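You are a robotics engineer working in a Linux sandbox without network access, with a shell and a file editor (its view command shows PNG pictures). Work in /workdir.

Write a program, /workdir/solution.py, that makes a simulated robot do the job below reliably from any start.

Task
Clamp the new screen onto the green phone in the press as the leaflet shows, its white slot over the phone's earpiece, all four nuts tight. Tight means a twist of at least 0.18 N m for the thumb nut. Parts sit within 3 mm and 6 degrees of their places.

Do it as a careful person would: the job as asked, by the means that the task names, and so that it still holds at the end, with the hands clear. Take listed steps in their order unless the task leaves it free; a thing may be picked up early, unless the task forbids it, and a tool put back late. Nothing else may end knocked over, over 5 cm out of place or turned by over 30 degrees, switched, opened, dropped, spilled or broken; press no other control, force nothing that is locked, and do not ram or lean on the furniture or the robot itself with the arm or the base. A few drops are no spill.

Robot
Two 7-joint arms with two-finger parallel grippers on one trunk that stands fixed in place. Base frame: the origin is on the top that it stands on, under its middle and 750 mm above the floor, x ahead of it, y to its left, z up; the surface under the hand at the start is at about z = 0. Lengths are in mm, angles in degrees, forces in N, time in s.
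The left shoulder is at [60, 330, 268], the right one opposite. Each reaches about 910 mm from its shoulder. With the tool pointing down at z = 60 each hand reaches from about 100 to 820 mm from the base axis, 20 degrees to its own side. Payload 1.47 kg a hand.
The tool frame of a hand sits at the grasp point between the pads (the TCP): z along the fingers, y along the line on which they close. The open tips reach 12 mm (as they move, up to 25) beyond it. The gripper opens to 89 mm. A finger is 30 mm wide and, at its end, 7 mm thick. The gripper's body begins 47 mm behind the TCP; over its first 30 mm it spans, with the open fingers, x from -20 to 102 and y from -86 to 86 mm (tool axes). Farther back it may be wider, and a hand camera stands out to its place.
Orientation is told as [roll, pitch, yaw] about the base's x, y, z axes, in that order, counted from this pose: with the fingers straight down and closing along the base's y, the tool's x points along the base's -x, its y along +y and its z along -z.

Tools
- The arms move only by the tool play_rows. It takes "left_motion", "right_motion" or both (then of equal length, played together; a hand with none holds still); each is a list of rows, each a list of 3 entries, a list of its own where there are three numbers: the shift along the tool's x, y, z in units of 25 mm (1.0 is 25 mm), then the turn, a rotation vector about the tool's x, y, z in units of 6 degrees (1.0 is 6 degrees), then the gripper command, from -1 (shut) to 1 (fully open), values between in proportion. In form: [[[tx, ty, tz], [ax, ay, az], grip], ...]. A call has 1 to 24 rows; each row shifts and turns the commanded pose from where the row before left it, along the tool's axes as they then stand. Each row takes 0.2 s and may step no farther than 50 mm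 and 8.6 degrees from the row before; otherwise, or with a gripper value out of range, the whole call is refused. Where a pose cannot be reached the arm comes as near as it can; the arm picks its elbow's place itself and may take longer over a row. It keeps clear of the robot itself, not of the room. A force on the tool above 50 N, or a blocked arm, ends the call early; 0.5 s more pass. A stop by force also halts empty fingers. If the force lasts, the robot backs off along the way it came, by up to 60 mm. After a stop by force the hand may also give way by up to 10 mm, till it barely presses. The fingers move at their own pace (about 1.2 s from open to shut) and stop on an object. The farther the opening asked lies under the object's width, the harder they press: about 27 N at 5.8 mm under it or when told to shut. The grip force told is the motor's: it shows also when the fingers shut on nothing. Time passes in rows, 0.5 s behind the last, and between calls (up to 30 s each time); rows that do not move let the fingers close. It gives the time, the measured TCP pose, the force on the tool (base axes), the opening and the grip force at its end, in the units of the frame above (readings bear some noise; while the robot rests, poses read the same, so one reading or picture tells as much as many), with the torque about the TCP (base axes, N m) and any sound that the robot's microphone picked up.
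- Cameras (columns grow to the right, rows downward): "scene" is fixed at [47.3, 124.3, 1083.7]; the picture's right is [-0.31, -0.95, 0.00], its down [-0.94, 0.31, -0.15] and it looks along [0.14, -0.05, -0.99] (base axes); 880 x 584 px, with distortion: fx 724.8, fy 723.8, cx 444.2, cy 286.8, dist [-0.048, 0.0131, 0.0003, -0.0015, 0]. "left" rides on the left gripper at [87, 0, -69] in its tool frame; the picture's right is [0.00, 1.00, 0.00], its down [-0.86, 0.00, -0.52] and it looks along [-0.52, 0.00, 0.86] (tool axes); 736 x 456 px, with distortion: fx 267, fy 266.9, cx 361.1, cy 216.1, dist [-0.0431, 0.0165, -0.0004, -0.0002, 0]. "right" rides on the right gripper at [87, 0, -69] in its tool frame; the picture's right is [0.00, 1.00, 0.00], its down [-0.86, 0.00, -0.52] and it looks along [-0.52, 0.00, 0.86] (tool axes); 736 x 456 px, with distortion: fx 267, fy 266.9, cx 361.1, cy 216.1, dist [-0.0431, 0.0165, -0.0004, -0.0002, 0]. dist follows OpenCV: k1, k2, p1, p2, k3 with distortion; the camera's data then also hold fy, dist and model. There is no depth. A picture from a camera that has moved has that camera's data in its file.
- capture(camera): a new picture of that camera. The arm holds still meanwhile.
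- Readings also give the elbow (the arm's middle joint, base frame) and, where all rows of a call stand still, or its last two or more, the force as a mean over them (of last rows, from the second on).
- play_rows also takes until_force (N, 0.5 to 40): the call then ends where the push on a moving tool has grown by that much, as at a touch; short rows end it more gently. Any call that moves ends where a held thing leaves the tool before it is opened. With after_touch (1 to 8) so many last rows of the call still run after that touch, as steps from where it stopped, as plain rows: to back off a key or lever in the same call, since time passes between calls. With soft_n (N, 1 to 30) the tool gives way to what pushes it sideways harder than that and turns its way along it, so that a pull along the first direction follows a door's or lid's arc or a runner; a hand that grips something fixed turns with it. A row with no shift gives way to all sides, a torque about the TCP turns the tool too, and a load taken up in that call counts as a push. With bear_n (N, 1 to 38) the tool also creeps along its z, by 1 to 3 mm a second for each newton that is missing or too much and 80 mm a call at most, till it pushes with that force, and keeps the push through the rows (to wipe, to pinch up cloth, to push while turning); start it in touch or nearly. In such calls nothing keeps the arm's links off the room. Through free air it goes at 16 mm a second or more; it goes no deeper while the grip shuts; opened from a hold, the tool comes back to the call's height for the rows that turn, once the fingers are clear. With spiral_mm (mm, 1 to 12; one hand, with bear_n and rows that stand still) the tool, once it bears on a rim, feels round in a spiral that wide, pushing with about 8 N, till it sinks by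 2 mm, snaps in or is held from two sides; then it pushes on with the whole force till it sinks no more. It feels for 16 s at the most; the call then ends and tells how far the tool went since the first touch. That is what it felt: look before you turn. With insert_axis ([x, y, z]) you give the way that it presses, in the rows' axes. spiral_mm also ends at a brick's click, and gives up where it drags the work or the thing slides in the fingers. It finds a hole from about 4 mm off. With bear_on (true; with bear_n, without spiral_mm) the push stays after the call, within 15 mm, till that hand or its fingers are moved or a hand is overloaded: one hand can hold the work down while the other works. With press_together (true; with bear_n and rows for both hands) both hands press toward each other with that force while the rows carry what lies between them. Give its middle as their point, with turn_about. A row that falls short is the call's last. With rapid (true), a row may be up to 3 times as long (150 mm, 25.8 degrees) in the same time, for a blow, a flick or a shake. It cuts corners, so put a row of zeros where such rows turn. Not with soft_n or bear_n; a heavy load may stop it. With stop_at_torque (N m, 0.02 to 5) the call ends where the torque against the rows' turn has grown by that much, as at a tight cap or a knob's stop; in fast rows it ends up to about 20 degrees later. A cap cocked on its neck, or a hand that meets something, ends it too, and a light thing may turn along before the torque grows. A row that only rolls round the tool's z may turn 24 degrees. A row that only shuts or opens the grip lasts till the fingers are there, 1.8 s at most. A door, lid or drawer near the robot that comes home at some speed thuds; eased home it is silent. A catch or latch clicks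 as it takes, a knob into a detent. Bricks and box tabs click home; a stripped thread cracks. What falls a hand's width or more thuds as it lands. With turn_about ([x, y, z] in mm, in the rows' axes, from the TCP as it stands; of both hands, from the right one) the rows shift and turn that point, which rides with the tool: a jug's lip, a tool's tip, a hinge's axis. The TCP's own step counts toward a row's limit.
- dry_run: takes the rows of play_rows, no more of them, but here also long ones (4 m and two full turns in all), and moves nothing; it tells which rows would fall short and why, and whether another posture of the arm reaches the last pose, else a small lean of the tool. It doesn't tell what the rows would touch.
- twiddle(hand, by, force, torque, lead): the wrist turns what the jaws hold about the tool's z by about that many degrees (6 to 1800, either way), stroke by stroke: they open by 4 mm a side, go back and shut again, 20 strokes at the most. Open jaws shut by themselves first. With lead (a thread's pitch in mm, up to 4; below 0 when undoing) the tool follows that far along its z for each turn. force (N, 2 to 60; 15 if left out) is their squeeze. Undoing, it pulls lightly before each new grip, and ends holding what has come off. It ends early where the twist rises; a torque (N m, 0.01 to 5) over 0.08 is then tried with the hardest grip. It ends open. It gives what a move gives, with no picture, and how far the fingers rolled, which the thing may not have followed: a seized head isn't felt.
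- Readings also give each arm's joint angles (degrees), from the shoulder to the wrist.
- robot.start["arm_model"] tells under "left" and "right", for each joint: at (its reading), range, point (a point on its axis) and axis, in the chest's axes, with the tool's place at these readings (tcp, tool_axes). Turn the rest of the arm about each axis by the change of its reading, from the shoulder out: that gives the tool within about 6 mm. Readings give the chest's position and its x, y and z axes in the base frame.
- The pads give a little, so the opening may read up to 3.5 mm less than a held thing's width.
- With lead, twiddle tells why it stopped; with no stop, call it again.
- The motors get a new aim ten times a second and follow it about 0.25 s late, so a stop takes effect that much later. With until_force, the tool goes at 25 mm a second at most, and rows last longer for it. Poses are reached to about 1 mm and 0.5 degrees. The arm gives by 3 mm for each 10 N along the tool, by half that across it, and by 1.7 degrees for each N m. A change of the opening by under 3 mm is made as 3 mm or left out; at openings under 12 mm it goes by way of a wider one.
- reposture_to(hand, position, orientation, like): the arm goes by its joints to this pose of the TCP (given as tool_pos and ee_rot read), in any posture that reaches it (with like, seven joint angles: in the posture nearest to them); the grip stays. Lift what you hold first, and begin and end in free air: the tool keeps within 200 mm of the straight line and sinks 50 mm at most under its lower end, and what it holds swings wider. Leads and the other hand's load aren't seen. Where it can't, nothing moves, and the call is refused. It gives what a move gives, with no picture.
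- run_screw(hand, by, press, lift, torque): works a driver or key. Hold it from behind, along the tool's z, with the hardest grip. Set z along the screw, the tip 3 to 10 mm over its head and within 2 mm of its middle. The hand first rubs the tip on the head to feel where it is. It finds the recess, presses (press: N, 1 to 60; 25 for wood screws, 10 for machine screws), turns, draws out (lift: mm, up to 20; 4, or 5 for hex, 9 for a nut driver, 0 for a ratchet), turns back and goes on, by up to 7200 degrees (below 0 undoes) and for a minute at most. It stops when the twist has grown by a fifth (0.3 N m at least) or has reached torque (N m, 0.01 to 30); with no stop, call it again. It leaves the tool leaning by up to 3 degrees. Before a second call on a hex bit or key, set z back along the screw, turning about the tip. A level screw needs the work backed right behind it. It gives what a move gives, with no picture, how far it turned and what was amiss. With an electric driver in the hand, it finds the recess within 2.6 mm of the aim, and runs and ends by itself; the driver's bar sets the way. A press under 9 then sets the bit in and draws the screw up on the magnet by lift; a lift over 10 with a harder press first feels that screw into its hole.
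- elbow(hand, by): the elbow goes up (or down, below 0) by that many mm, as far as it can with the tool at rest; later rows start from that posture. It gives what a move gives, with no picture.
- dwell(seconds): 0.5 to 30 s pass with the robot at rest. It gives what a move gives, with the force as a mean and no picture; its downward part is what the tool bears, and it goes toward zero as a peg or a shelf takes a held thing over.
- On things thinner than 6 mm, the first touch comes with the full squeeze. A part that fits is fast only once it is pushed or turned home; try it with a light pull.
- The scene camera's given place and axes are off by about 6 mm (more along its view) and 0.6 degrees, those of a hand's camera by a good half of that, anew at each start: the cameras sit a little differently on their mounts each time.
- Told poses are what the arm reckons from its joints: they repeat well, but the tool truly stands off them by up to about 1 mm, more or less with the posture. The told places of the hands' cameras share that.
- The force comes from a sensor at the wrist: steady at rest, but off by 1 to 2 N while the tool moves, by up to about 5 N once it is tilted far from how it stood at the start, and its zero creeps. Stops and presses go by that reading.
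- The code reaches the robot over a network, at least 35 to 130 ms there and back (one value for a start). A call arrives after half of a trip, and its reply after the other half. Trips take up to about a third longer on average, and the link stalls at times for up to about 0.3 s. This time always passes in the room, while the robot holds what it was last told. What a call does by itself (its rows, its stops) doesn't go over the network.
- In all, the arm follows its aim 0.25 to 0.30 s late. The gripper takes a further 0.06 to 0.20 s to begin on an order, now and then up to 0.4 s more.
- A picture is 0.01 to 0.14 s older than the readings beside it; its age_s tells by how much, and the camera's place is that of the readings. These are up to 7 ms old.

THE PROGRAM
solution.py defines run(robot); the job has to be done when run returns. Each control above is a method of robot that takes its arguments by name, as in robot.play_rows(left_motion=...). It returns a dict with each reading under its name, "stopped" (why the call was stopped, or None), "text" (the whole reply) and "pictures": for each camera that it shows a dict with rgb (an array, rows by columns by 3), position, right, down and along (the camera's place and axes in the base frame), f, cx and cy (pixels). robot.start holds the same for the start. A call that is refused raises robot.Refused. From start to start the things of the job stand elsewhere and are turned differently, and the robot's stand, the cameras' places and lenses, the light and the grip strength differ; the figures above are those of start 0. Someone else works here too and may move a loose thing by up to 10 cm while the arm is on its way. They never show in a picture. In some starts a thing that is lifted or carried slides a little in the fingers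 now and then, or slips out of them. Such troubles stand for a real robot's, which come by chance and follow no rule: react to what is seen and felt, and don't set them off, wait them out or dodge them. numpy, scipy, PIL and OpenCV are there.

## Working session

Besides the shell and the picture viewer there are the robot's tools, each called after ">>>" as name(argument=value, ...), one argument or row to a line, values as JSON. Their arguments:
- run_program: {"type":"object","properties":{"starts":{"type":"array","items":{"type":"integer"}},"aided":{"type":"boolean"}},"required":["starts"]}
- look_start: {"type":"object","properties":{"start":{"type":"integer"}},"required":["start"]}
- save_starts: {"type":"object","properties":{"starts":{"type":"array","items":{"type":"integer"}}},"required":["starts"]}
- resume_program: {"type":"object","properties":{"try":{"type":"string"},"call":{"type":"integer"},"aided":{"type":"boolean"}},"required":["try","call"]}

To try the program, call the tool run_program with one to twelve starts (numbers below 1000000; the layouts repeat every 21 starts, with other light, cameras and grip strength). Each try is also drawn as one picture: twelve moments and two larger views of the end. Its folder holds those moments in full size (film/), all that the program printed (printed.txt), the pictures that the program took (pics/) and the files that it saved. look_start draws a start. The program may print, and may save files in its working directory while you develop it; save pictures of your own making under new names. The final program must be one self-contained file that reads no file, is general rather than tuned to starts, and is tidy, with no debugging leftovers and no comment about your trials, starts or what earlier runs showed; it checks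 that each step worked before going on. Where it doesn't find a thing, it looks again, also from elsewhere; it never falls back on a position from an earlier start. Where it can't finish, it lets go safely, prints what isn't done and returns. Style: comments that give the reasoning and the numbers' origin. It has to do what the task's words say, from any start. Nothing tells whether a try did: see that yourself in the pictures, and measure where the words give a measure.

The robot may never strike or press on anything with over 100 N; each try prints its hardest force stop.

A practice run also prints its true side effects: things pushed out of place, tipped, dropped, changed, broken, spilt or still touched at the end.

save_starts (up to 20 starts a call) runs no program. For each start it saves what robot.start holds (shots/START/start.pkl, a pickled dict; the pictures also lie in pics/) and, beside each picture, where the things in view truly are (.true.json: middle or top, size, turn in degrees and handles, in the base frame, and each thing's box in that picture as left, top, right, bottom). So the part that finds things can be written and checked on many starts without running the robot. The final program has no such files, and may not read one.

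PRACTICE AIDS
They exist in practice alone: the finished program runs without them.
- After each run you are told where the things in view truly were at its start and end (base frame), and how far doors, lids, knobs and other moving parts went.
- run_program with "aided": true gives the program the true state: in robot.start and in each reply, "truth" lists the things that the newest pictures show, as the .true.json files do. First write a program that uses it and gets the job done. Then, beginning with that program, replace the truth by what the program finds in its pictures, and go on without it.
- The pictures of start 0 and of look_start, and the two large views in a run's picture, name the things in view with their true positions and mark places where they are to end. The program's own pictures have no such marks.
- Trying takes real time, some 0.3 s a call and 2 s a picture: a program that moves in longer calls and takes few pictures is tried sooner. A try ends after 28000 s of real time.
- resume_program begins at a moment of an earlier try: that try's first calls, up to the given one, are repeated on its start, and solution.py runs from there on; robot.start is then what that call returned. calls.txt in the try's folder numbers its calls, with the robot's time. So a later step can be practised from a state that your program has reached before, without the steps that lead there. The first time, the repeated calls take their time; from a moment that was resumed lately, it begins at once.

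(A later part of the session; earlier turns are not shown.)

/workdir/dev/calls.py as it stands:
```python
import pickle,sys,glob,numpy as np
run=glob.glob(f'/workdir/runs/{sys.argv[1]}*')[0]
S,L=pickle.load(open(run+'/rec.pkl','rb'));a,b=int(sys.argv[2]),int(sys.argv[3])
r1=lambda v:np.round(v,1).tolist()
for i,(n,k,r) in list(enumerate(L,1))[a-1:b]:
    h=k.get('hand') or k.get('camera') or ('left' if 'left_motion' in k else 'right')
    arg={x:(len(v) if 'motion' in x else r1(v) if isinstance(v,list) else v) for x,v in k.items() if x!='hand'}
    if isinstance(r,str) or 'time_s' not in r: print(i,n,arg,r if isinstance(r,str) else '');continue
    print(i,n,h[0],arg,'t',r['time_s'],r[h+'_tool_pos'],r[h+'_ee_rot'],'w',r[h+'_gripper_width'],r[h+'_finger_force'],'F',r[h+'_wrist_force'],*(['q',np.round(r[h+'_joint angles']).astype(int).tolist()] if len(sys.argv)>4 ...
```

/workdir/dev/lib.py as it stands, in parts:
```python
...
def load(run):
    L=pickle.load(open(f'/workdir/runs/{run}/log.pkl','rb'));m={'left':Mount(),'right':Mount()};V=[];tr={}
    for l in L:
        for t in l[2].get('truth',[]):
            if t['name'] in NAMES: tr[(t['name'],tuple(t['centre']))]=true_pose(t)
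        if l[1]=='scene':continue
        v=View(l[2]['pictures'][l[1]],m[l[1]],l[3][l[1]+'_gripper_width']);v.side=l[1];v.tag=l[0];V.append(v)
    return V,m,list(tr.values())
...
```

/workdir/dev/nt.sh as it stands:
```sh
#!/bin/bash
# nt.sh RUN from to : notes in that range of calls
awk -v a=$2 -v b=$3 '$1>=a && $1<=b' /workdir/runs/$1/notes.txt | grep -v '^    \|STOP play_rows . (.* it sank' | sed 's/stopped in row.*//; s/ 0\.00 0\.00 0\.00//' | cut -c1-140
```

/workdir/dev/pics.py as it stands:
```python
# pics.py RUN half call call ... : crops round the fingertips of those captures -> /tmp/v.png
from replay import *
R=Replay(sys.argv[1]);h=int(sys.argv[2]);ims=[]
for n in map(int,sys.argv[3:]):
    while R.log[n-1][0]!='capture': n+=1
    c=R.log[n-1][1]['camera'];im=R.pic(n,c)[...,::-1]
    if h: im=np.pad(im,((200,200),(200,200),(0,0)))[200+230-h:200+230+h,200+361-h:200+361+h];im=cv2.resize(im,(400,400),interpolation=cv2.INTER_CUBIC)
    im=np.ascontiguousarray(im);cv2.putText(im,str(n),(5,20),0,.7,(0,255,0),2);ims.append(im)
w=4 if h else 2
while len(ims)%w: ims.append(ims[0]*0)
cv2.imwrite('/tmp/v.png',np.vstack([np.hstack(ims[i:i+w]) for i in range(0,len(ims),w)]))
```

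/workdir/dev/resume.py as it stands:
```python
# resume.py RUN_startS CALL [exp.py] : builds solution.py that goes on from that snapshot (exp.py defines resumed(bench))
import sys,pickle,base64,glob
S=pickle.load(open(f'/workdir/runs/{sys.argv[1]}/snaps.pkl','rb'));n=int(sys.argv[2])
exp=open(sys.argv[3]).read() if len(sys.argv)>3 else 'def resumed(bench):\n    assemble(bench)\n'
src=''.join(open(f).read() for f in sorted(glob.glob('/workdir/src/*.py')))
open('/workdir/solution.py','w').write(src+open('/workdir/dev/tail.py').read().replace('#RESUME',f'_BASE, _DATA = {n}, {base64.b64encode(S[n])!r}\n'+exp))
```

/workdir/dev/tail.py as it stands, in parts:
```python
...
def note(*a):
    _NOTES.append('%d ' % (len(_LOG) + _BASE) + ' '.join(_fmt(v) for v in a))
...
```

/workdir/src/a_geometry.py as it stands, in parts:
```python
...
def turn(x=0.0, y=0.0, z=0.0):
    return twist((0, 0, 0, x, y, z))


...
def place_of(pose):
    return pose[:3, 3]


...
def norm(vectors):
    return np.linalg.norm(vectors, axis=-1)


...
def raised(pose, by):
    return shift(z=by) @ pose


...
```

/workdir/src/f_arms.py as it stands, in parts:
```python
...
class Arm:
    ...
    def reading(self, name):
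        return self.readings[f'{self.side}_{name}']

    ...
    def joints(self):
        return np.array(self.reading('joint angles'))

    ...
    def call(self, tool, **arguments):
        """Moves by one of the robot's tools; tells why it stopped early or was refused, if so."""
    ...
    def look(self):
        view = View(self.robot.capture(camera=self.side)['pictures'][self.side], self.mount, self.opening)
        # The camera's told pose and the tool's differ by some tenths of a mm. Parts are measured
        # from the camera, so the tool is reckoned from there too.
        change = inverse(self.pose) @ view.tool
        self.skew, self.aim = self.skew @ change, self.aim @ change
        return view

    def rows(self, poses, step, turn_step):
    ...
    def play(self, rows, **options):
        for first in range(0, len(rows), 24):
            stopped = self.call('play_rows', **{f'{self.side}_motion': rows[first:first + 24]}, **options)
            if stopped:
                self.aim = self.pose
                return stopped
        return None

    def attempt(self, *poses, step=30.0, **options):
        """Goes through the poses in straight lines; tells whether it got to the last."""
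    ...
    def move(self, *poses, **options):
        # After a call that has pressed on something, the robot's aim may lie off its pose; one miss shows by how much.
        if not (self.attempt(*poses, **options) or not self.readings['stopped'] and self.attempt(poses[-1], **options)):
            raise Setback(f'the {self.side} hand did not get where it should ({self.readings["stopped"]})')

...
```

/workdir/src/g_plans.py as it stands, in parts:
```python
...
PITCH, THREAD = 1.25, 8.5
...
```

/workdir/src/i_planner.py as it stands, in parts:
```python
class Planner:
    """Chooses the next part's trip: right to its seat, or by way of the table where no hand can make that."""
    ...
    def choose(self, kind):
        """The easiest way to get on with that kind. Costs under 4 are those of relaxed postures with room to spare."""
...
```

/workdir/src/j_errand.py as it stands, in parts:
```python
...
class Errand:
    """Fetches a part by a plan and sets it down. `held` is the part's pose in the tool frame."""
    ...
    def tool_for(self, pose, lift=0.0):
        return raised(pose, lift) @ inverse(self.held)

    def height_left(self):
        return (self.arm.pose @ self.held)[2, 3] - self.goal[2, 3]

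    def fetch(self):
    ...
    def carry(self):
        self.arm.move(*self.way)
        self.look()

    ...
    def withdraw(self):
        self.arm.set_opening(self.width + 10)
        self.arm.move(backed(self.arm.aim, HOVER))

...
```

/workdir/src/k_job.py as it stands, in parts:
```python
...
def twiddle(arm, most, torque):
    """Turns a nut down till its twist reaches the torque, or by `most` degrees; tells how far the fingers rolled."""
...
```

View /workdir/runs/027_start140/film.png

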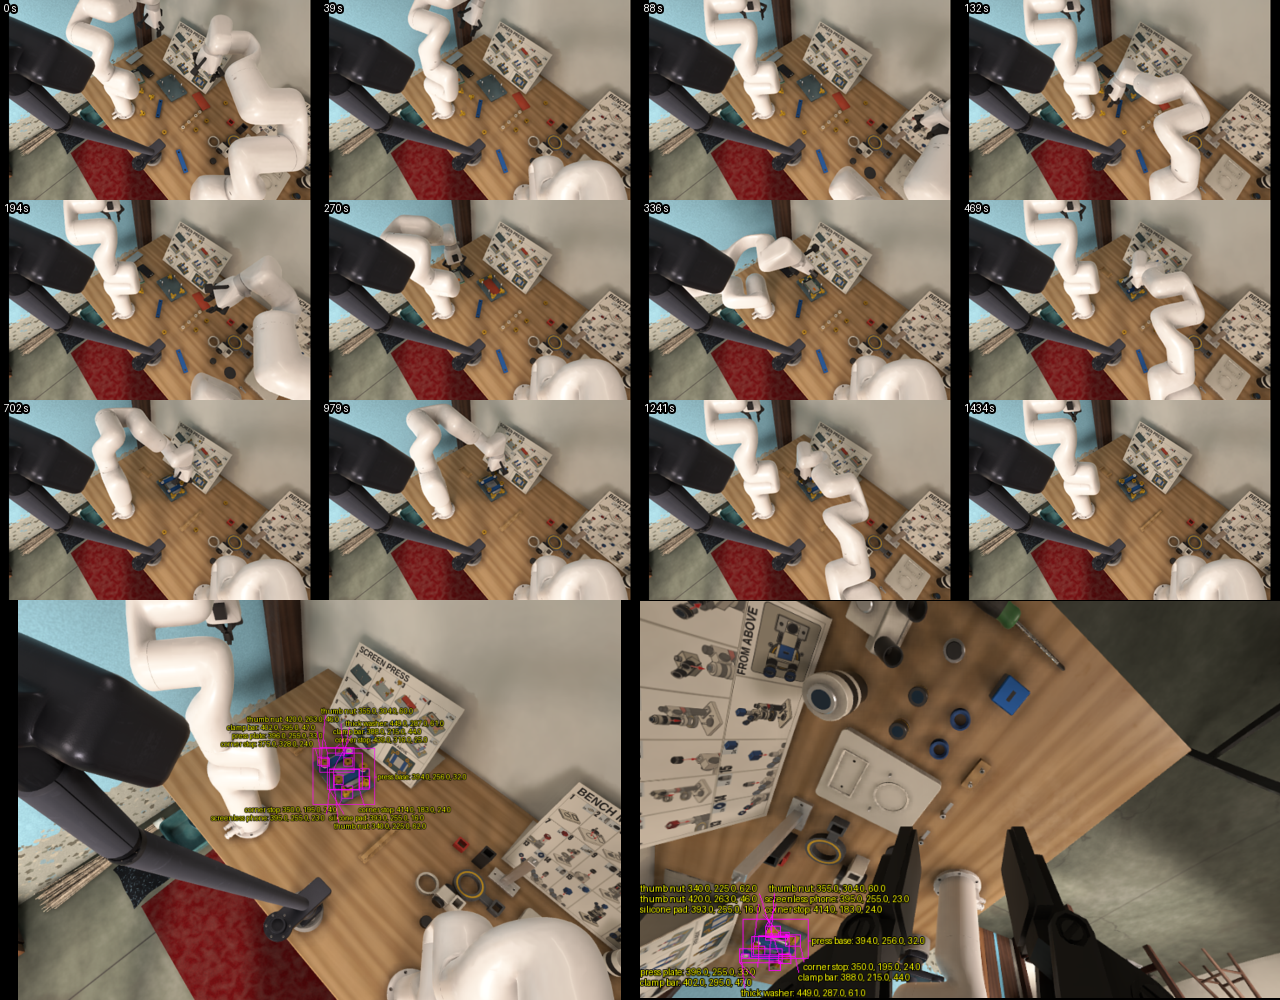

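```bash
cd /workdir; dev/nt.sh 027_start143 480 700 | grep -v 'press\|follow\|held\|STOP twiddle\|SNAP\|RESCUE\|grip'; echo; dev/nt.sh 027_start138 560 800 | grep -v 'press\|follow\|held\|STOP twiddle\|SNAP\|RESCUE\|grip'; tail -22 runs/027_start138/notes.txt | cut -c1-150
```

```text
481 miss [-2.3 0.00 15.9 0.24 -0.07 0.18]
483 down [0.10 -0.11 8.2 -0.48 -0.03 0.18] [0.90 -0.30 -0.70] 
484 twiddle 1130 61 None
485 twiddle 670 58 None
488 placed [0.05 -0.44 -0.21 0.09 0.04 0.00] 0.91
488 PLAN nut right [446 -51 0.00] 2 0.72 [36 21 -0.56 127 0.36 32 -84]
502 miss [0.38 -0.17 14.7 0.14 -0.28 -0.18]
504 down [-0.48 0.09 9.8 -0.42 0.09 0.32] [-0.10 0.20 0.60] 
505 spiral [3.4 -2.2 7.6 -0.23 -0.03 0.22] 
506 twiddle 1150 61 None
507 twiddle 650 59 None
510 placed [0.22 -0.30 -0.15 0.10 0.13 -0.02] 0.98
510 PLAN nut right [395 -96 0.00] 3 0.87 [35 11.0 -0.00 142 -0.01 27 -25]
521 SETBACK the right hand did not get where it should (
555 FOUND nut(327,-106,0) 1
555 PLAN nut right [327 -106 0.00] 3 1.4 [39 2.3 0.93 154 -0.10 24 -80]
573 miss [0.02 0.43 15.5 -0.02 0.10 0.25]
575 down [0.60 -0.26 10.0 0.06 0.15 -0.25] [-0.40 -0.20 0.50] 
576 spiral [-2.4 4.1 0.08 0.18 0.56 -0.24] 
577 twiddle 1140 56 None
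578 twiddle 660 54 None
581 placed [0.39 -0.88 -0.48 0.19 0.10 0.01] 0.38
584 NUT 0 [-0.12 -0.14 3.8] 60 0.43
586 twiddle 706 58 it turns too hard, or the strokes slip, at about 0.23 N m
591 NUT 2 [-0.06 0.02 3.5] 59 0.24
593 twiddle 423 59 the twist at the wrist rose to the torque asked for
599 NUT 1 [-0.04 0.17 -1.2] 55 0.93
601 twiddle 430 57 the twist at the wrist rose to the torque asked for
607 NUT 3 [-0.05 -0.02 2.2] 58 0.25
609 twiddle 990 68 None
610 twiddle 450 70 None
614 NUT 0 [-0.01 0.28 -1.00] 53 0.76
616 twiddle 52 60 the twist at the wrist rose to the torque asked for
621 NUT 2 [0.11 0.16 -0.12] 54 0.89
623 twiddle 11.0 60 the twist at the wrist rose to the torque asked for
628 NUT 1 [0.01 0.09 -0.93 0.00 0.00 -0.00] 54 0.87
630 twiddle 1.0 61 the twist at the wrist rose to the torque asked for
635 NUT 3 [-0.04 -0.05 0.50] 54 0.24
637 twiddle 980 67 None
638 twiddle 460 69 None
644 DONE

561 placed [-0.24 -0.25 -0.12 -0.06 -0.13 0.00] 0.69
561 PLAN nut left [259 -231 0.00] 1 0.23 [71 38 -0.29 97 0.26 45 -110]
577 miss [0.34 0.11 14.7 0.00 0.06 -0.02]
579 down [0.31 0.41 8.0 0.00 0.06 -0.02] [0.00 -0.30 -0.40] 
580 twiddle 950 63 None
581 twiddle 850 59 None
584 placed [-0.40 0.14 -0.16 -0.12 -0.32 0.01] 0.95
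584 PLAN nut left [293 -65 0.00] 2 0.25 [60 18.0 0.06 131 -0.03 31 90]
598 miss [0.26 -0.01 15.5 0.25 0.03 -0.11]
600 down [0.40 -0.16 4.9 -0.06 -0.03 0.29] [0.30 0.30 0.10] 
601 twiddle 1150 60 None
602 twiddle 650 57 None
605 placed [-0.58 0.11 -0.21 -0.03 -0.26 -0.02] 0.96
605 PLAN nut left [352 -235 0.00] 3 0.65 [60 46 3.7 84 -3.4 50 65]
620 miss [0.70 0.25 15.3 -0.24 -0.28 0.06]
622 down [-0.05 0.46 8.7 0.26 0.22 0.06] [0.10 -0.80 -0.10] 
623 twiddle 1130 64 None
624 twiddle 670 61 None
627 placed [-0.31 0.40 0.02 -0.05 -0.20 0.02] 0.82
627 PLAN nut right [390 -412 0.00] None 1.3 [-15.3 0.98 1.3 156 -0.07 23 -74]
647 down [0.82 -0.59 0.18 0.21 -0.28 -0.17] [-0.30 -0.30 0.60] 
650 placed [0.82 0.23 -0.51 0.05 0.17 -0.00] 0.85
650 PLAN nut left [329 -247 0.00] 0 5.5 [62 46 3.5 84 -3.3 51 -53]
668 SETBACK the left hand did not get where it should (
702 FOUND nut(360,-202,0) 1
702 PLAN nut left [360 -202 0.00] 0 5.5 [62 41 -1.2 92 1.1 47 -90]
720 miss [-0.16 0.06 14.9 0.20 0.21 -0.30]
722 down [0.98 0.34 7.2 0.11 0.16 0.20] [1.3 -0.30 -1.0] 
723 twiddle 960 62 None
724 twiddle 840 60 None
727 placed [-0.92 0.02 -0.35 0.14 -0.31 0.03] 0.49
732 NUT 0 [0.04 -0.10 0.43 0.00 0.00 -0.00] 57 0.51
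734 twiddle 960 62 None
735 twiddle 480 61 None
740 NUT 2 [-0.00 0.04 -0.17 0.00 0.00 -0.00] 58 0.98
742 twiddle 459 61 the twist at the wrist rose to the torque asked for
746 NUT 1 [0.01 -0.00 -0.96 0.00 0.00 -0.00] 56 0.89
748 twiddle 407 60 the twist at the wrist rose to the torque asked for
753 NUT 3 [-0.07 0.03 0.29] 57 0.89
755 twiddle 980 59 None
756 twiddle 154 58 the twist at the wrist rose to the torque asked for
761 NUT 0 [-0.13 0.05 -1.5] 53 0.45
763 twiddle 990 65 None
764 twiddle 450 67 None
769 NUT 2 [0.14 -0.10 -0.53] 56 0.95
771 twiddle 1.0 63 the twist at the wrist rose to the torque asked for
774 REFUSED reposture_to it found no way there; nothing moved
776 REFUSED reposture_to it found no way there; nothing moved
779 REFUSED reposture_to it found no way there; nothing moved
782 REFUSED reposture_to it found no way there; nothing moved
774 REFUSED reposture_to it found no way there; nothing moved
776 REFUSED reposture_to it found no way there; nothing moved
779 REFUSED reposture_to it found no way there; nothing moved
782 REFUSED reposture_to it found no way there; nothing moved
Traceback (most recent call last):
  File "solution.py", line 1972, in run
    _run(_Rec(robot)) if _DATA is None else resumed(unsnap(_Rec(robot), __import__('base64').b64decode(_DATA)))
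    ~~~~^^^^^^^^^^^^^
  File "solution.py", line 1870, in run
    assemble(bench)
    ~~~~~~~~^^^^^^^
  File "solution.py", line 1905, in assemble
    tighten(bench, nut)
    ~~~~~~~^^^^^^^^^^^^
  File "solution.py", line 1855, in tighten
    arm.travel(backed(nut.pose @ tool, 40), posture, bench.room())
    ~~~~~~~~~~^^^^^^^^^^^^^^^^^^^^^^^^^^^^^^^^^^^^^^^^^^^^^^^^^^^^
  File "solution.py", line 1186, in travel
    raise OutOfReach(f'there is no free way for the {self.side} hand')
<run_path>.OutOfReach: there is no free way for the left hand

cpu 151
```

```bash
cd /workdir; python3 dev/calls.py 027_start140 483 487 q; python3 - <<'E'
import pickle
S,L=pickle.load(open('/workdir/runs/027_start140/rec.pkl','rb'))
print(L[484][2]['text'])
print(L[441][2]['text'])
E
python3 dev/pics.py 027_start140 110 483 486 442 444
```

```text
483 play_rows l {'left_motion': 1} t 980.5 [449.2, 286.5, 94.6] [0.1, -0.2, 79.4] w 26.8 16.2 F [-0.8, -0.1, 0.6] q [23, -2, -17, 144, -1, 38, -93] 
484 play_rows l {'left_motion': 10, 'until_force': 2} t 982.8 [449.4, 287.1, 90.1] [0.1, 0.1, 79.4] w 26.8 16.6 F [-0.1, 0.1, -1.8] q [23, -1, -17, 144, 0, 38, -94] stopped in row 9 (left hand): the force on the tool changed by as much
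485 twiddle l {'by': 1800.0, 'lead': 1.25, 'torque': 0.06} t 1002.1 [448.2, 287.4, 93.3] [0.1, -0.4, -161.0] w 0.0 22.6 F [-0.7, 0.0, 0.7] q [17, -2, -11, 144, 0, 38, 25] the grip shut on nothing
486 play_rows l {'left_motion': 1} t 1003.7 [448.2, 287.4, 93.3] [0.1, -0.4, -161.0] w 38.0 0.0 F [-0.4, -0.1, 0.6] q [17, -2, -11, 144, 0, 38, 25] 
487 play_rows l {'left_motion': 3} t 1004.9 [448.8, 288.0, 168.5] [0.1, -0.3, -161.0] w 38.0 0.0 F [-0.8, 0.2, 0.8] q [16, -11, -10, 138, -2, 52, 27] 
time_s: 1002.1
left_tool_pos: [448.2, 287.4, 93.3]
left_ee_rot: [0.1, -0.4, -161.0]
left_wrist_force: [-0.7, 0.0, 0.7]
left_mean force: [-0.61, 0.06, 0.71]
left_torque: [0.01, -0.11, 0.0]
left_gripper_width: 0.0
left_finger_force: 22.6
left_joint angles: [17.0, -1.7, -10.8, 143.6, -0.2, 38.4, 25.3]
left_elbow: [103.8, 327.0, 562.1]
right_tool_pos: [320.2, -701.1, 340.2]
right_ee_rot: [0.0, -0.1, 124.9]
right_wrist_force: [1.2, 1.2, 0.3]
right_mean force: [1.17, 1.2, 0.27]
right_torque: [-0.17, 0.18, -0.02]
right_gripper_width: 34.4
right_finger_force: 0.0
right_joint angles: [-53.5, -4.9, -1.4, 103.9, -0.1, 81.1, 0.2]
right_elbow: [75.0, -353.0, 564.0]
chest position: [0.1, 0.1, 268.2]
chest axes: [[1.0, 0.0, 0.0], [0.0, 1.0, 0.0], [0.0, 0.0, 1.0]]
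fingers rolled: 60.0
strokes: 1
stopped: the grip shut on nothing
time_s: 702.1
left_tool_pos: [434.6, 208.1, 85.2]
left_ee_rot: [-0.7, 0.0, 9.1]
left_wrist_force: [-0.6, -0.3, 0.7]
left_mean force: [-0.64, -0.32, 0.68]
left_torque: [0.05, -0.1, 0.0]
left_gripper_width: 41.2
left_finger_force: 0.1
left_joint angles: [15.2, -0.4, 2.6, 143.9, 1.1, 36.1, -154.0]
left_elbow: [108.1, 313.9, 561.1]
right_tool_pos: [320.2, -701.1, 340.2]
right_ee_rot: [0.0, -0.1, 124.9]
right_wrist_force: [0.5, 0.9, -0.1]
right_mean force: [0.49, 0.96, 0.06]
right_torque: [-0.15, 0.07, -0.02]
right_gripper_width: 34.4
right_finger_force: 0.1
right_joint angles: [-53.7, -4.9, -1.2, 103.9, -0.1, 81.1, 0.2]
right_elbow: [75.0, -353.0, 564.0]
chest position: [0.1, 0.1, 268.2]
chest axes: [[1.0, 0.0, 0.0], [0.0, 1.0, 0.0], [0.0, 0.0, 1.0]]
fingers rolled: 1090.0
strokes: 7
```

View /tmp/v.png

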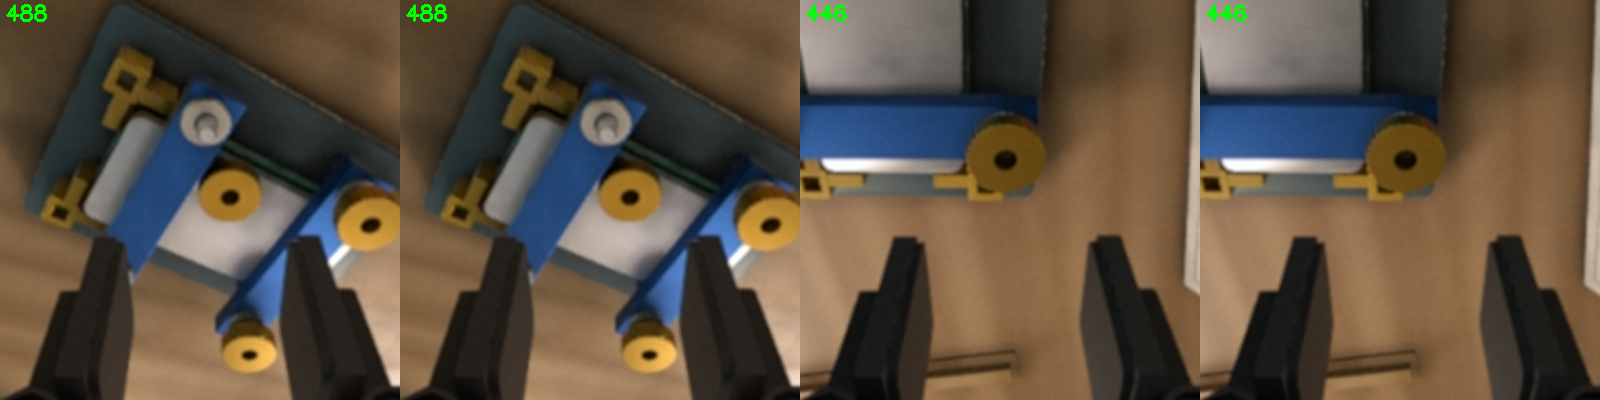

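```bash
cd /workdir; python3 - <<'E'
import pickle,glob
for d in sorted(glob.glob('/workdir/runs/02[57]_start*')):
    S,L=pickle.load(open(d+'/rec.pkl','rb'))
    prev=None;first=True
    for i,(n,k,r) in enumerate(L,1):
        if n=='twiddle' and isinstance(r,dict) and k['torque']<0.1:
            h=k['hand']
            if L[i-2][0]!='twiddle':
                print(d[-12:],i,h[0],'J7 %4.0f'%prev[h+'_joint angles'][6],'z %.1f'%prev[h+'_tool_pos'][2],'F',prev[h+'_wrist_force'][2],'-> rolled',r['fingers rolled'],r['strokes'],'J7 %4.0f'%r[h+'_joint angles'][6],'z',r[h+'_tool_pos'][2],'dt %.0f'%(r['time_s']-prev['time_s']),r['stopped'])
        if isinstance(r,dict) and 'time_s' in r: prev=r
E
```

```text
025_start105 398 l J7  -33 z 89.5 F -0.6 -> rolled 1060.0 7 J7 -175 z 85.6 dt 66 None
025_start105 419 l J7  -42 z 91.9 F -0.6 -> rolled 1010.0 7 J7 -153 z 88.7 dt 66 None
025_start105 441 l J7   65 z 89.4 F 0.3 -> rolled 1023.0 8 J7    3 z 86.3 dt 77 None
025_start106 452 l J7   76 z 90.0 F -1.7 -> rolled 1170.0 7 J7 -175 z 86.1 dt 69 None
025_start106 474 l J7   92 z 91.1 F 0.8 -> rolled 1010.0 6 J7 -175 z 87.7 dt 61 None
025_start106 512 l J7   73 z 89.0 F 1.4 -> rolled 1160.0 7 J7 -174 z 86.2 dt 66 None
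025_start106 559 l J7  146 z 88.9 F 1.0 -> rolled 1030.0 6 J7 -148 z 85.9 dt 61 None
025_start116 350 l J7  -32 z 89.6 F 0.5 -> rolled 1020.0 8 J7 -148 z 85.3 dt 71 None
025_start116 371 l J7   38 z 89.9 F -2.2 -> rolled 1090.0 7 J7 -153 z 85.0 dt 66 None
025_start116 398 r J7  112 z 90.9 F 0.9 -> rolled 950.0 6 J7  155 z 86.9 dt 62 None
025_start116 420 r J7   88 z 91.6 F 1.3 -> rolled 970.0 6 J7  154 z 87.7 dt 71 None
025_start121 387 l J7  -82 z 90.6 F 0.3 -> rolled 970.0 6 J7 -154 z 87.2 dt 67 None
025_start121 409 l J7   86 z 89.6 F 0.4 -> rolled 1020.0 8 J7 -154 z 85.3 dt 70 None
025_start121 435 r J7  -18 z 92.4 F 1.0 -> rolled 910.0 6 J7  167 z 88.6 dt 60 None
025_start121 462 l J7  154 z 90.9 F 0.1 -> rolled 1030.0 6 J7 -148 z 86.9 dt 60 None
027_start131 441 l J7  -56 z 89.6 F -1.9 -> rolled 860.0 6 J7 -175 z 86.0 dt 60 None
027_start131 463 l J7   81 z 89.4 F -1.5 -> rolled 1000.0 6 J7 -175 z 85.3 dt 63 None
027_start131 509 l J7  -39 z 92.5 F 0.6 -> rolled 809.0 10 J7   42 z 90.3 dt 78 None
027_start131 549 l J7  -54 z 88.9 F -0.3 -> rolled 860.0 6 J7 -175 z 85.1 dt 59 None
027_start132 543 l J7   74 z 88.9 F -2.8 -> rolled 1130.0 7 J7 -160 z 85.0 dt 65 None
027_start132 564 l J7   33 z 89.4 F -1.6 -> rolled 1090.0 8 J7 -152 z 85.2 dt 71 None
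027_start132 635 l J7  -36 z 89.3 F -2.5 -> rolled 1010.0 7 J7 -146 z 91.5 dt 68 None
027_start132 662 r J7   85 z 92.0 F -2.3 -> rolled 980.0 8 J7  159 z 88.4 dt 71 None
027_start134 429 l J7   52 z 89.3 F -2.6 -> rolled 970.0 6 J7 -175 z 85.1 dt 60 None
027_start134 491 r J7   31 z 91.6 F 0.7 -> rolled 1050.0 9 J7  174 z 86.5 dt 73 None
027_start134 512 r J7   64 z 92.7 F 0.5 -> rolled 1000.0 7 J7  159 z 87.5 dt 68 None
027_start136 392 l J7  152 z 91.0 F 0.4 -> rolled 1210.0 7 J7 -157 z 86.7 dt 66 None
027_start136 414 l J7   52 z 89.2 F -1.3 -> rolled 1140.0 7 J7 -176 z 84.4 dt 71 None
027_start136 435 l J7  128 z 90.9 F -1.1 -> rolled 310.0 2 J7    9 z 92.1 dt 23 the grip shut on nothing
027_start138 580 l J7 -107 z 91.9 F -0.4 -> rolled 950.0 6 J7 -140 z 88.0 dt 62 None
027_start138 601 l J7   97 z 89.5 F 0.1 -> rolled 1150.0 7 J7 -150 z 85.5 dt 70 None
027_start138 623 l J7   75 z 92.8 F -0.1 -> rolled 1130.0 7 J7 -154 z 89.3 dt 64 None
027_start138 723 l J7  -97 z 90.5 F -1.0 -> rolled 960.0 6 J7 -139 z 86.5 dt 68 None
027_start140 442 l J7   38 z 89.4 F -2.0 -> rolled 1090.0 7 J7 -154 z 85.2 dt 69 None
027_start140 463 l J7  -73 z 90.9 F -0.5 -> rolled 840.0 6 J7 -176 z 88.3 dt 60 None
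027_start140 485 l J7  -94 z 90.1 F -1.8 -> rolled 60.0 1 J7   25 z 93.3 dt 19 the grip shut on nothing
027_start140 509 r J7  -46 z 92.4 F -0.1 -> rolled 930.0 7 J7  160 z 88.8 dt 63 None
027_start143 462 r J7  -14 z 91.3 F -1.2 -> rolled 920.0 6 J7  175 z 89.3 dt 59 None
027_start143 484 r J7  -42 z 91.9 F -0.7 -> rolled 1130.0 7 J7  175 z 86.5 dt 69 None
027_start143 506 r J7  -72 z 91.9 F 0.7 -> rolled 1150.0 7 J7  167 z 87.2 dt 68 None
027_start143 577 r J7  -62 z 83.3 F 1.5 -> rolled 1140.0 7 J7  166 z 81.9 dt 66 None
```

```bash
cd /workdir; grep SNAP runs/027_start140/notes.txt | tail -6; cat > dev/e11.py <<'E'
def nut_truth(arm):
    arm.robot.capture(camera=arm.side)
    arm.play(arm.rows([arm.aim], 1, 1))
    ts = [t for t in arm.readings.get('truth', []) if 'nut' in t['name']]
    t = min(ts, key=lambda t: norm(np.array(t['centre']) - place_of(arm.pose)), default=None)
    return t and (np.array(t['centre'], float), t['yaw'], t.get('tilt'), t['foot_top_z'])
def resumed(bench):
    planner = Planner(bench)
    for rep in range(2):
        plan = planner.choose('nut')
        e = Errand(planner, plan); arm = e.arm
        e.fetch(); e.carry()
        entry = 10
        arm.move(e.tool_for(e.goal, entry + 5), step=15)
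        e.look()
        back = 150 - arm.outward * arm.joints[6]
        e.held = e.held
        base = e.tool_for(e.goal, entry + 1.5)
        arm.move(*[raised(base, 3) @ turn(z=-back * k / 4) for k in range(1, 5)])
        yaw = -back
        def tool(h): return raised(base, h - entry - 1.5) @ turn(z=yaw)
        def pull():
            h0 = e.height_left(); f0 = arm.reading('wrist_force')[2]
            arm.attempt(tool(13), step=0.5, until_force=3)
            note('  pull', h0, f0, '->', e.height_left(), arm.reading('wrist_force'), bool(arm.readings['stopped']), nut_truth(arm))
        arm.move(tool(11.5))
        note('over', arm.joints[6], nut_truth(arm))
        for k in range(9):
            arm.attempt(tool(5), step=0.5, until_force=2)
            note('down', e.height_left(), arm.reading('wrist_force'), nut_truth(arm))
            if k:
                yaw += 36
                arm.play(arm.rows([arm.aim @ turn(z=36)], 4, 12), bear_n=2)
                arm.aim = arm.pose
                note('rolled', k * 36, e.height_left(), arm.reading('wrist_force'), arm.reading('torque'), nut_truth(arm))
            pull()
        arm.attempt(tool(5), step=0.5, until_force=2)
        r = twiddle(arm, 720, 0.06)
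        e.withdraw()
        e.part.seat = plan.seat; e.part.pose = raised(e.goal, 5) if False else raised(plan.goal, 5)
        note('end', nut_truth(arm))
E
python3 dev/resume.py 027_start140 467 dev/e11.py 2>&1 | tail -1
```

```text
406 SNAP 405
425 SNAP 424
446 SNAP 445
468 SNAP 467
488 SNAP 487
513 SNAP 512
```

>>> resume_program(
  try="027_start140",
  call=467,
  aided=true,
)

```text
start 140: the program ran to its end; ended at 1250 s after 205 calls; force stops 0; side effects: none; picture: runs/028_start140/film.png
truly, at the start (base frame, mm): press base middle [394.0, 256.0, 32.0], turned 79.0 degrees; corner stop middle [224.0, 370.0, 10.0], turned -130.0 degrees; corner stop middle [241.0, 288.0, 10.0], turned -66.0 degrees; corner stop middle [122.0, 237.0, 10.0], turned -99.0 degrees; silicone pad middle [464.0, 52.0, 3.0], turned 74.0 degrees; screenless phone middle [282.0, 486.0, 4.0], turned 72.0 degrees; new screen middle [354.0, 480.0, 13.0], turned -90.0 degrees; press plate middle [379.0, 640.0, 5.0], turned -173.0 degrees; clamp bar middle [224.0, 192.0, 6.0], turned 128.0 degrees; clamp bar middle [99.0, -125.0, 6.0], turned 155.0 degrees; thick washer middle [242.0, 3.0, 12.0], turned -90.0 degrees; thick washer middle [292.0, 3.0, 12.0], turned -90.0 degrees; thick washer middle [354.0, 3.0, 12.0], turned -89.0 degrees; thick washer middle [392.0, 3.0, 12.0], turned -90.0 degrees; thumb nut middle [564.0, -68.0, 8.0], turned -118.0 degrees; thumb nut middle [139.0, 55.0, 8.0], turned 161.0 degrees
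truly, at the end (base frame, mm): press base middle [394.0, 258.0, 32.0], turned 80.0 degrees; corner stop middle [374.0, 330.0, 24.0], turned 80.0 degrees; corner stop middle [414.0, 186.0, 24.0], turned -102.0 degrees; corner stop middle [350.0, 197.0, 24.0], turned 169.0 degrees; corner stop middle [438.0, 318.0, 24.0], turned -10.0 degrees; silicone pad middle [394.0, 257.0, 17.0], turned 80.0 degrees; screenless phone middle [394.0, 258.0, 24.0], turned 80.0 degrees; new screen middle [395.0, 258.0, 27.0], turned 80.0 degrees; press plate middle [395.0, 257.0, 33.0], turned 80.0 degrees; clamp bar middle [387.0, 219.0, 45.0], turned 79.0 degrees; clamp bar middle [402.0, 297.0, 44.0], turned -100.0 degrees; thick washer middle [354.0, 305.0, 52.0], turned -43.0 degrees; thick washer middle [448.0, 289.0, 53.0], turned -38.0 degrees; thick washer middle [434.0, 210.0, 54.0], turned -75.0 degrees; thumb nut middle [448.0, 288.0, 66.0], turned -145.0 degrees; thumb nut middle [354.0, 306.0, 66.0], turned 97.0 degrees
```

```bash
cd /workdir; dev/nt.sh 028_start140 0 9999 | grep -v 'STOP'
```

```text
471 follow [0.61 1.1 -0.00] 0.91
474 follow [0.39 0.42 -0.00] 0.87
476 grip -1.2 [-0.70 -0.30 1.3]
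477 follow [-0.25 0.50 -0.00] 0.90
479 held [-0.06 -0.03 0.08 -0.10 0.09 0.00] 0.80
479 press [0.80 0.33 -0.26 0.00 0.00 0.06] 0.16 0.63
481 held [-0.30 -0.07 0.12 -0.22 0.63 0.00] 0.82
481 press [0.26 0.17 -0.11 0.00 0.00 -0.01] 0.06 0.62
486 over 149 [[448 288 74] 144 0 [66 82]]
489 down 9.3 [-0.60 -0.30 0.70] [[448 288 72] 143 2 [63 80]]
492   pull 9.4 0.60 -> 13.7 [-0.70 -0.30 0.30] False [[448 288 76] 143 2 [67 84]]
495 down 6.7 [0.10 0.60 -2.1] [[448 288 70] 143 0 [62 78]]
498 rolled 36 6.7 [-1.7 0.00 1.0] [-0.03 -0.10 -0.01] [[448 288 69] 107 0 [61 77]]
501   pull 6.7 0.70 -> 6.7 [-1.6 -0.50 0.50] True [[448 288 69] 107 0 [61 77]]
504 down 6.7 [-1.3 -0.20 0.60] [[448 288 69] 107 0 [61 77]]
507 rolled 72 6.6 [-5.2 -0.90 2.4] [0.01 -0.18 0.03] [[448 288 69] 71 0 [61 77]]
510   pull 6.5 2.7 -> 6.5 [-1.5 -0.60 0.80] True [[448 288 69] 71 0 [61 77]]
513 down 6.5 [-1.1 -0.40 0.70] [[448 288 69] 71 0 [61 77]]
516 rolled 108 6.3 [-3.6 -0.50 0.20] [0.01 -0.10 0.03] [[448 288 69] 35 0 [61 77]]
519   pull 6.3 0.30 -> 6.3 [-4.2 1.2 1.8] True [[448 288 69] 35 0 [61 77]]
522 down 6.3 [-4.1 1.4 1.9] [[448 288 69] 35 0 [61 77]]
525 rolled 144 6.2 [-4.1 1.1 1.4] [0.20 0.02 0.04] [[448 288 69] -1.0 0 [61 77]]
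528   pull 6.2 1.1 -> 6.2 [-4.4 1.5 1.6] True [[448 288 69] -1.0 0 [61 77]]
531 down 6.2 [-2.2 0.00 0.50] [[448 288 69] -1.0 0 [61 77]]
534 rolled 180 6.1 [-2.6 4.0 2.9] [0.03 -0.09 0.03] [[448 288 69] -37 0 [61 77]]
537   pull 6.1 2.5 -> 6.1 [-2.0 3.9 1.2] True [[448 288 69] -37 0 [61 77]]
540 down 6.1 [0.10 2.4 0.20] [[448 288 69] -37 0 [61 77]]
543 rolled 216 6.0 [0.10 5.7 -0.10] [0.03 -0.13 0.03] [[448 288 69] -73 0 [61 77]]
546   pull 6.0 0.20 -> 5.9 [0.50 2.7 -0.10] True [[448 288 69] -73 0 [61 77]]
549 down 5.9 [0.60 2.5 -0.10] [[448 288 69] -73 0 [61 77]]
552 rolled 252 5.8 [4.4 4.3 -0.50] [0.22 -0.11 0.03] [[448 288 69] -109 0 [61 77]]
555   pull 5.8 -0.40 -> 5.8 [2.4 4.5 -1.0] True [[448 288 69] -109 0 [61 77]]
558 down 5.8 [2.7 1.4 -1.4] [[448 288 69] -109 0 [61 77]]
561 rolled 288 5.6 [4.6 3.2 1.2] [0.08 -0.28 0.02] [[448 288 68] -145 0 [60 76]]
564   pull 5.6 1.2 -> 5.6 [-0.30 0.90 0.80] True [[448 288 68] -145 0 [60 76]]
566 twiddle 720 61 None
570 end [[448 288 66] -145 0 [58 74]]
574 follow [0.09 0.84 0.00] 0.76
577 follow [-0.12 0.60 0.00] 0.83
579 grip -1.2 [-0.70 -0.20 1.4]
580 follow [-0.44 0.47 0.00] 0.82
582 held [0.20 0.19 -0.02 0.10 -0.46 -0.00] 0.85
582 press [-0.40 1.1 0.49 0.00 0.00 0.20] 0.55 0.81
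584 held [0.21 0.20 -0.02 0.10 -0.50 -0.00] 0.85
584 press [0.12 0.07 0.05 0.00 0.00 -0.01] 0.60 0.83
588 over 138 [[448 288 66] -145 0 [58 74]]
591 down 6.9 [0.00 -1.0 -0.40] [[448 288 66] -145 0 [58 74]]
594   pull 6.9 -0.40 -> 6.9 [-0.80 -0.40 0.60] True [[448 288 66] -145 0 [58 74]]
597 down 6.9 [-0.50 -0.40 1.3] [[448 288 66] -145 0 [58 74]]
600 rolled 36 6.8 [-0.70 0.20 0.80] [-0.02 -0.09 0.01] [[448 288 66] -145 0 [58 74]]
603   pull 6.8 0.90 -> 6.8 [-0.80 0.20 0.80] True [[448 288 66] -145 0 [58 74]]
606 down 6.8 [-0.50 -0.30 1.0] [[448 288 66] -145 0 [58 74]]
609 rolled 72 6.6 [-0.80 -0.10 0.80] [0.02 -0.12 0.03] [[354 306 69] -48 0 [61 77]]
612   pull 6.6 0.80 -> 6.6 [-0.90 -0.30 0.60] True [[354 306 69] -48 0 [61 77]]
615 down 6.6 [-0.80 -0.20 0.70] [[354 306 69] -48 0 [61 77]]
618 rolled 108 6.5 [-0.40 0.30 0.80] [0.01 -0.10 0.03] [[448 288 66] -145 0 [58 74]]
621   pull 6.5 0.70 -> 6.5 [-1.7 -0.20 0.40] True [[448 288 66] -145 0 [58 74]]
624 down 6.5 [-1.0 0.00 0.60] [[448 288 66] -145 0 [58 74]]
627 rolled 144 6.3 [-2.2 1.9 1.5] [0.22 0.05 0.03] [[448 288 66] -145 0 [58 74]]
630   pull 6.3 1.6 -> 6.3 [-0.90 0.10 0.60] True [[448 288 66] -145 0 [58 74]]
633 down 6.3 [-0.80 -0.20 0.60] [[448 288 66] -145 0 [58 74]]
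636 rolled 180 6.1 [-0.30 0.00 0.90] [-0.01 -0.07 0.03] [[448 288 66] -145 0 [58 74]]
639   pull 6.1 0.80 -> 6.1 [-1.0 0.60 0.60] True [[448 288 66] -145 0 [58 74]]
642 down 6.1 [-0.90 0.10 0.70] [[448 288 66] -145 0 [58 74]]
645 rolled 216 6.0 [-0.30 -0.30 1.1] [0.03 -0.12 0.01] [[448 288 66] -145 0 [58 74]]
648   pull 6.0 1.1 -> 6.0 [-0.40 0.00 1.0] True [[448 288 66] -145 0 [58 74]]
651 down 6.0 [-0.60 0.10 1.2] [[448 288 66] -145 0 [58 74]]
654 rolled 252 6.0 [0.10 2.6 2.8] [0.05 -0.04 0.02] [[448 288 66] -145 0 [58 74]]
657   pull 6.0 2.9 -> 6.0 [-0.10 0.60 0.90] True [[448 288 66] -145 0 [58 74]]
660 down 6.0 [0.00 0.20 1.1] [[448 288 66] -145 0 [58 74]]
663 rolled 288 5.8 [-1.3 0.10 3.9] [0.04 -0.05 0.03] [[448 288 66] -145 0 [58 74]]
666   pull 5.8 4.0 -> 5.8 [-0.30 -0.10 1.0] True [[448 288 66] -145 0 [58 74]]
668 twiddle 720 62 None
672 end [[448 288 66] -145 0 [58 74]]
```

```bash
cd /workdir; dev/nt.sh 027_start136 370 440 | grep -v 'STOP\|follow\|held'; python3 dev/calls.py 027_start136 432 437 q;  dev/nt.sh 027_start132 620 730 | grep -v 'STOP\|follow\|held\|press'; cat > dev/tr.py <<'E'
# tr.py RUN_startS name [a b] : changes of the truth for things of that name
import pickle,sys
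S,L=pickle.load(open(f'/workdir/runs/{sys.argv[1]}/rec.pkl','rb'));a,b=(map(int,sys.argv[3:5]) if len(sys.argv)>3 else (0,10**9))
last=None
for i,(n,k,r) in enumerate(L,1):
    if a<=i<=b and isinstance(r,dict) and 'truth' in r:
        t=sorted(([round(x) for x in t['centre']],t['yaw'],t.get('tilt')) for t in r['truth'] if sys.argv[2] in t['name'])
        if t!=last: print(i,' '.join('(%d,%d,%d y%.0f t%s)'%(*c,y,tl) for c,y,tl in t))
        last=t
E
python3 dev/tr.py 027_start136 nut 420 440;  python3 dev/tr.py 027_start132 nut 620 730
```

```text
371 down [0.14 -0.08 9.0 0.09 -0.10 -0.36] [0.10 0.40 0.50] None
372 down [0.35 -0.39 2.3 -0.01 -0.20 -0.26] [0.00 0.40 0.40] None
375 press [-0.36 -0.43 0.01 0.00 0.00 -0.03] 0.70 0.71
375 placed [0.08 -0.18 -0.21 -0.02 0.05 0.00] 0.70
375 SNAP 375
375 PLAN nut left [391 -40 0.00] 2 0.66 [48 23 -0.01 123 0.00 34 138]
384 grip -0.70 [0.30 0.30 0.50]
387 press [0.18 -0.88 -0.26 0.00 0.00 0.07] 0.44 0.73
389 press [0.10 0.06 0.05] 0.44 0.75
389 miss [0.61 -0.27 14.7 0.08 0.17 -0.20]
391 down [0.18 -0.40 7.5 0.08 0.17 -0.20] [0.00 0.30 0.40] 
392 twiddle 1210 62 None
393 twiddle 590 60 None
396 press [-0.52 0.91 -0.12 0.00 0.00 -0.13] 0.32 0.79
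396 placed [-0.07 -0.18 -0.26 0.11 0.02 -0.02] 0.85
396 SNAP 396
396 PLAN nut left [201 -39 0.00] 3 0.89 [69 9.0 0.14 145 -0.06 26 39]
405 grip -0.50 [0.10 0.30 0.50]
409 press [-0.27 -0.11 -0.05 0.00 0.00 0.01] 0.27 0.64
411 press [0.12 -0.09 0.01] 0.28 0.68
411 miss [-0.04 -0.52 16.0 -0.12 -0.17 0.12]
413 down [0.14 0.69 5.3 0.08 0.17 0.12] [0.30 1.5 -1.3] 
414 twiddle 1140 59 None
415 twiddle 660 57 None
418 press [1.2 0.19 0.07 0.00 0.00 0.28] 0.35 0.79
418 placed [-0.43 0.32 -0.28 -0.08 -0.27 -0.01] 0.89
418 SNAP 418
418 PLAN nut left [66 90 0.00] 0 3.4 [61 -19.8 36 174 29 25 130]
427 grip -0.70 [0.10 0.30 0.50]
430 press [-0.78 -0.51 0.25 0.00 0.00 -0.00] 0.60 0.73
432 press [0.13 -0.06 -0.03 0.00 0.00 0.02] 0.57 0.73
432 miss [-0.25 -0.31 15.6 -0.07 -0.03 -0.03]
434 down [0.10 -0.02 7.1 -0.07 -0.03 0.07] [1.3 0.10 -1.1] 
435 twiddle 310 67 the grip shut on nothing
438 press [-0.41 0.88 -0.38 0.00 0.00 0.03] 0.20 0.79
438 placed [-0.06 -0.03 0.00 -0.02 -0.02 0.00] 0.18
438 SNAP 438
438 NO PLAN nut
432 capture {'camera': 'left'} 
433 play_rows l {'left_motion': 1} t 819.3 [308.2, 367.9, 95.1] [-0.2, 0.0, -42.8] w 26.7 16.7 F [0.1, 0.2, 0.1] q [-10, -32, 1, 170, 1, 42, 128] 
434 play_rows l {'left_motion': 10, 'until_force': 2} t 821.5 [308.2, 368.3, 90.9] [-0.2, 0.0, -42.8] w 26.7 16.9 F [1.3, 0.1, -1.1] q [-10, -31, 1, 170, 1, 41, 128] stopped in row 8 (left hand): the force on the tool changed by as much
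435 twiddle l {'by': 1800.0, 'lead': 1.25, 'torque': 0.06} t 844.1 [308.8, 370.0, 92.1] [0.0, -0.4, -172.9] w 0.0 18.9 F [0.0, 0.4, 0.4] q [7, -32, -19, 170, -15, 43, 9] the grip shut on nothing
436 play_rows l {'left_motion': 1} t 845.5 [308.8, 370.1, 92.0] [0.0, -0.4, -172.9] w 38.1 0.0 F [0.0, 0.5, 0.4] q [7, -32, -19, 170, -15, 43, 9] 
437 play_rows l {'left_motion': 3} t 846.9 [309.1, 370.2, 167.2] [0.0, -0.3, -172.9] w 38.1 0.0 F [0.1, 0.2, 0.5] q [7, -43, -16, 162, -12, 61, 8] 
627 grip -1.3 [-0.10 0.10 0.10]
632 miss [0.38 -0.51 15.7 -0.03 -0.17 0.01]
634 down [0.41 0.54 6.6 -0.03 0.43 0.01] [0.60 -0.60 -2.5] 
635 twiddle 1010 67 None
636 twiddle 790 65 None
639 placed [0.12 -0.22 -0.14 0.17 0.07 -0.02] 0.94
639 SNAP 639
639 PLAN nut right [531 -271 0.00] 0 1.5 [5.8 20 1.3 128 -0.82 32 68]
653 grip -0.40 [-0.10 -0.50 0.40]
659 miss [0.12 0.32 15.0 0.10 0.08 0.17]
661 down [-0.24 0.43 8.4 0.29 -0.04 0.07] [0.00 0.10 -2.3] 
662 twiddle 980 63 None
663 twiddle 820 60 None
666 placed [-0.07 -0.28 -0.26 0.01 -0.14 -0.06] 0.93
666 SNAP 666
669 NUT 0 [0.08 0.09 -0.47 0.00 0.00 -0.00] 56 0.87
671 twiddle 449 60 the twist at the wrist rose to the torque asked for
676 NUT 2 [-0.07 -0.09 -0.71 0.00 0.00 -0.00] 55 0.87
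678 twiddle 396 61 the twist at the wrist rose to the torque asked for
682 NUT 1 [0.10 0.15 -1.8] 55 0.91
684 twiddle 519 60 the twist at the wrist rose to the torque asked for
688 NUT 3 [-0.07 -0.01 -0.57 0.00 0.00 -0.00] 55 0.93
690 twiddle 563 59 the twist at the wrist rose to the torque asked for
695 NUT 0 [-0.04 0.12 -0.84] 54 0.91
697 twiddle 1.0 59 the twist at the wrist rose to the torque asked for
703 NUT 2 [-0.05 -0.10 -0.92 0.00 0.00 -0.00] 54 0.93
705 twiddle 1.0 60 the twist at the wrist rose to the torque asked for
709 NUT 1 [-0.04 0.01 -1.8 0.00 0.00 -0.00] 53 0.87
711 twiddle 1.0 59 the twist at the wrist rose to the torque asked for
716 NUT 3 [-0.01 0.04 -0.38 0.00 0.00 -0.00] 54 0.93
718 twiddle 1.0 59 the twist at the wrist rose to the torque asked for
724 DONE
420 (307,-26,8 y120 t0)
620 (262,37,63 y89 t0)
634 (262,37,63 y88 t0)
684 (262,37,61 y-70 t0)
711 (262,37,61 y-72 t0)
```

```bash
cd /workdir; ls runs/028_start140/film; sed -n 482,486p runs/027_start140/calls.txt; cat > dev/e12.py <<'E'
def nut_truth(arm):
    arm.robot.capture(camera=arm.side)
    arm.call('dwell', seconds=0.5)
    ts = [t for t in arm.readings.get('truth', []) if 'nut' in t['name']]
    t = min(ts, key=lambda t: norm(np.array(t['centre']) - place_of(arm.pose)), default=None)
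    return t and (np.array(t['centre'], float), t['yaw'], t.get('tilt'), t['foot_top_z'])
def resumed(bench):
    arm = bench.arms[1]; arm.aim = arm.pose; arm.asked = 20
    note('start', place_of(arm.pose), arm.joints, arm.reading('wrist_force'))
    for by in (50, 50, 100, 200):
        st = arm.call('twiddle', hand='left', by=by, lead=PITCH, torque=0.06)
        note('tw', arm.readings['fingers rolled'], arm.readings['strokes'], np.array(arm.reading('tool_pos')) - (449, 287, 90), arm.joints, arm.opening, st)
        note('   ', nut_truth(arm))
E
python3 dev/resume.py 027_start140 467 dev/e12.py 2>&1 | tail -1
```

```text
00_0s.png
01_39s.png
02_88s.png
03_117s.png
04_170s.png
05_243s.png
06_339s.png
07_468s.png
08_708s.png
09_919s.png
10_1106s.png
11_1250s.png
482 980.5 s play_rows
483 982.8 s play_rows
484 1002.1 s twiddle
485 1003.7 s play_rows
486 1004.9 s play_rows
```

>>> resume_program(
  try="027_start140",
  call=483,
  aided=true,
)

```text
start 140: the program ran to its end; ended at 1048 s after 12 calls; force stops 0; side effects: none; picture: runs/029_start140/film.png
truly, at the start (base frame, mm): press base middle [394.0, 256.0, 32.0], turned 79.0 degrees; corner stop middle [224.0, 370.0, 10.0], turned -130.0 degrees; corner stop middle [241.0, 288.0, 10.0], turned -66.0 degrees; corner stop middle [122.0, 237.0, 10.0], turned -99.0 degrees; silicone pad middle [464.0, 52.0, 3.0], turned 74.0 degrees; screenless phone middle [282.0, 486.0, 4.0], turned 72.0 degrees; new screen middle [354.0, 480.0, 13.0], turned -90.0 degrees; press plate middle [379.0, 640.0, 5.0], turned -173.0 degrees; clamp bar middle [224.0, 192.0, 6.0], turned 128.0 degrees; clamp bar middle [99.0, -125.0, 6.0], turned 155.0 degrees; thick washer middle [242.0,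 3.0, 12.0], turned -90.0 degrees; thick washer middle [292.0, 3.0, 12.0], turned -90.0 degrees; thick washer middle [354.0, 3.0, 12.0], turned -89.0 degrees; thick washer middle [392.0, 3.0, 12.0], turned -90.0 degrees; thumb nut middle [564.0, -68.0, 8.0], turned -118.0 degrees; thumb nut middle [139.0, 55.0, 8.0], turned 161.0 degrees
truly, at the end (base frame, mm): press base middle [394.0, 256.0, 32.0], turned 79.0 degrees; corner stop middle [375.0, 329.0, 24.0], turned 79.0 degrees; corner stop middle [412.0, 184.0, 24.0], turned -102.0 degrees; corner stop middle [349.0, 197.0, 24.0], turned 168.0 degrees; corner stop middle [439.0, 316.0, 24.0], turned -12.0 degrees; silicone pad middle [394.0, 255.0, 17.0], turned 79.0 degrees; screenless phone middle [394.0, 257.0, 24.0], turned 79.0 degrees; press plate middle [394.0, 256.0, 33.0], turned 79.0 degrees; clamp bar middle [385.0, 218.0, 45.0], turned 79.0 degrees; clamp bar middle [402.0, 295.0, 44.0], turned -101.0 degrees; thick washer middle [355.0, 305.0, 52.0], turned -41.0 degrees; thick washer middle [448.0, 287.0, 53.0], turned -42.0 degrees; thick washer middle [433.0, 208.0, 54.0], turned -77.0 degrees; thumb nut middle [449.0, 286.0, 68.0], turned -140.0 degrees; thumb nut middle [139.0, 55.0, 8.0], turned 161.0 degrees; thumb nut middle [339.0, 227.0, 62.0], turned -157.0 degrees
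```

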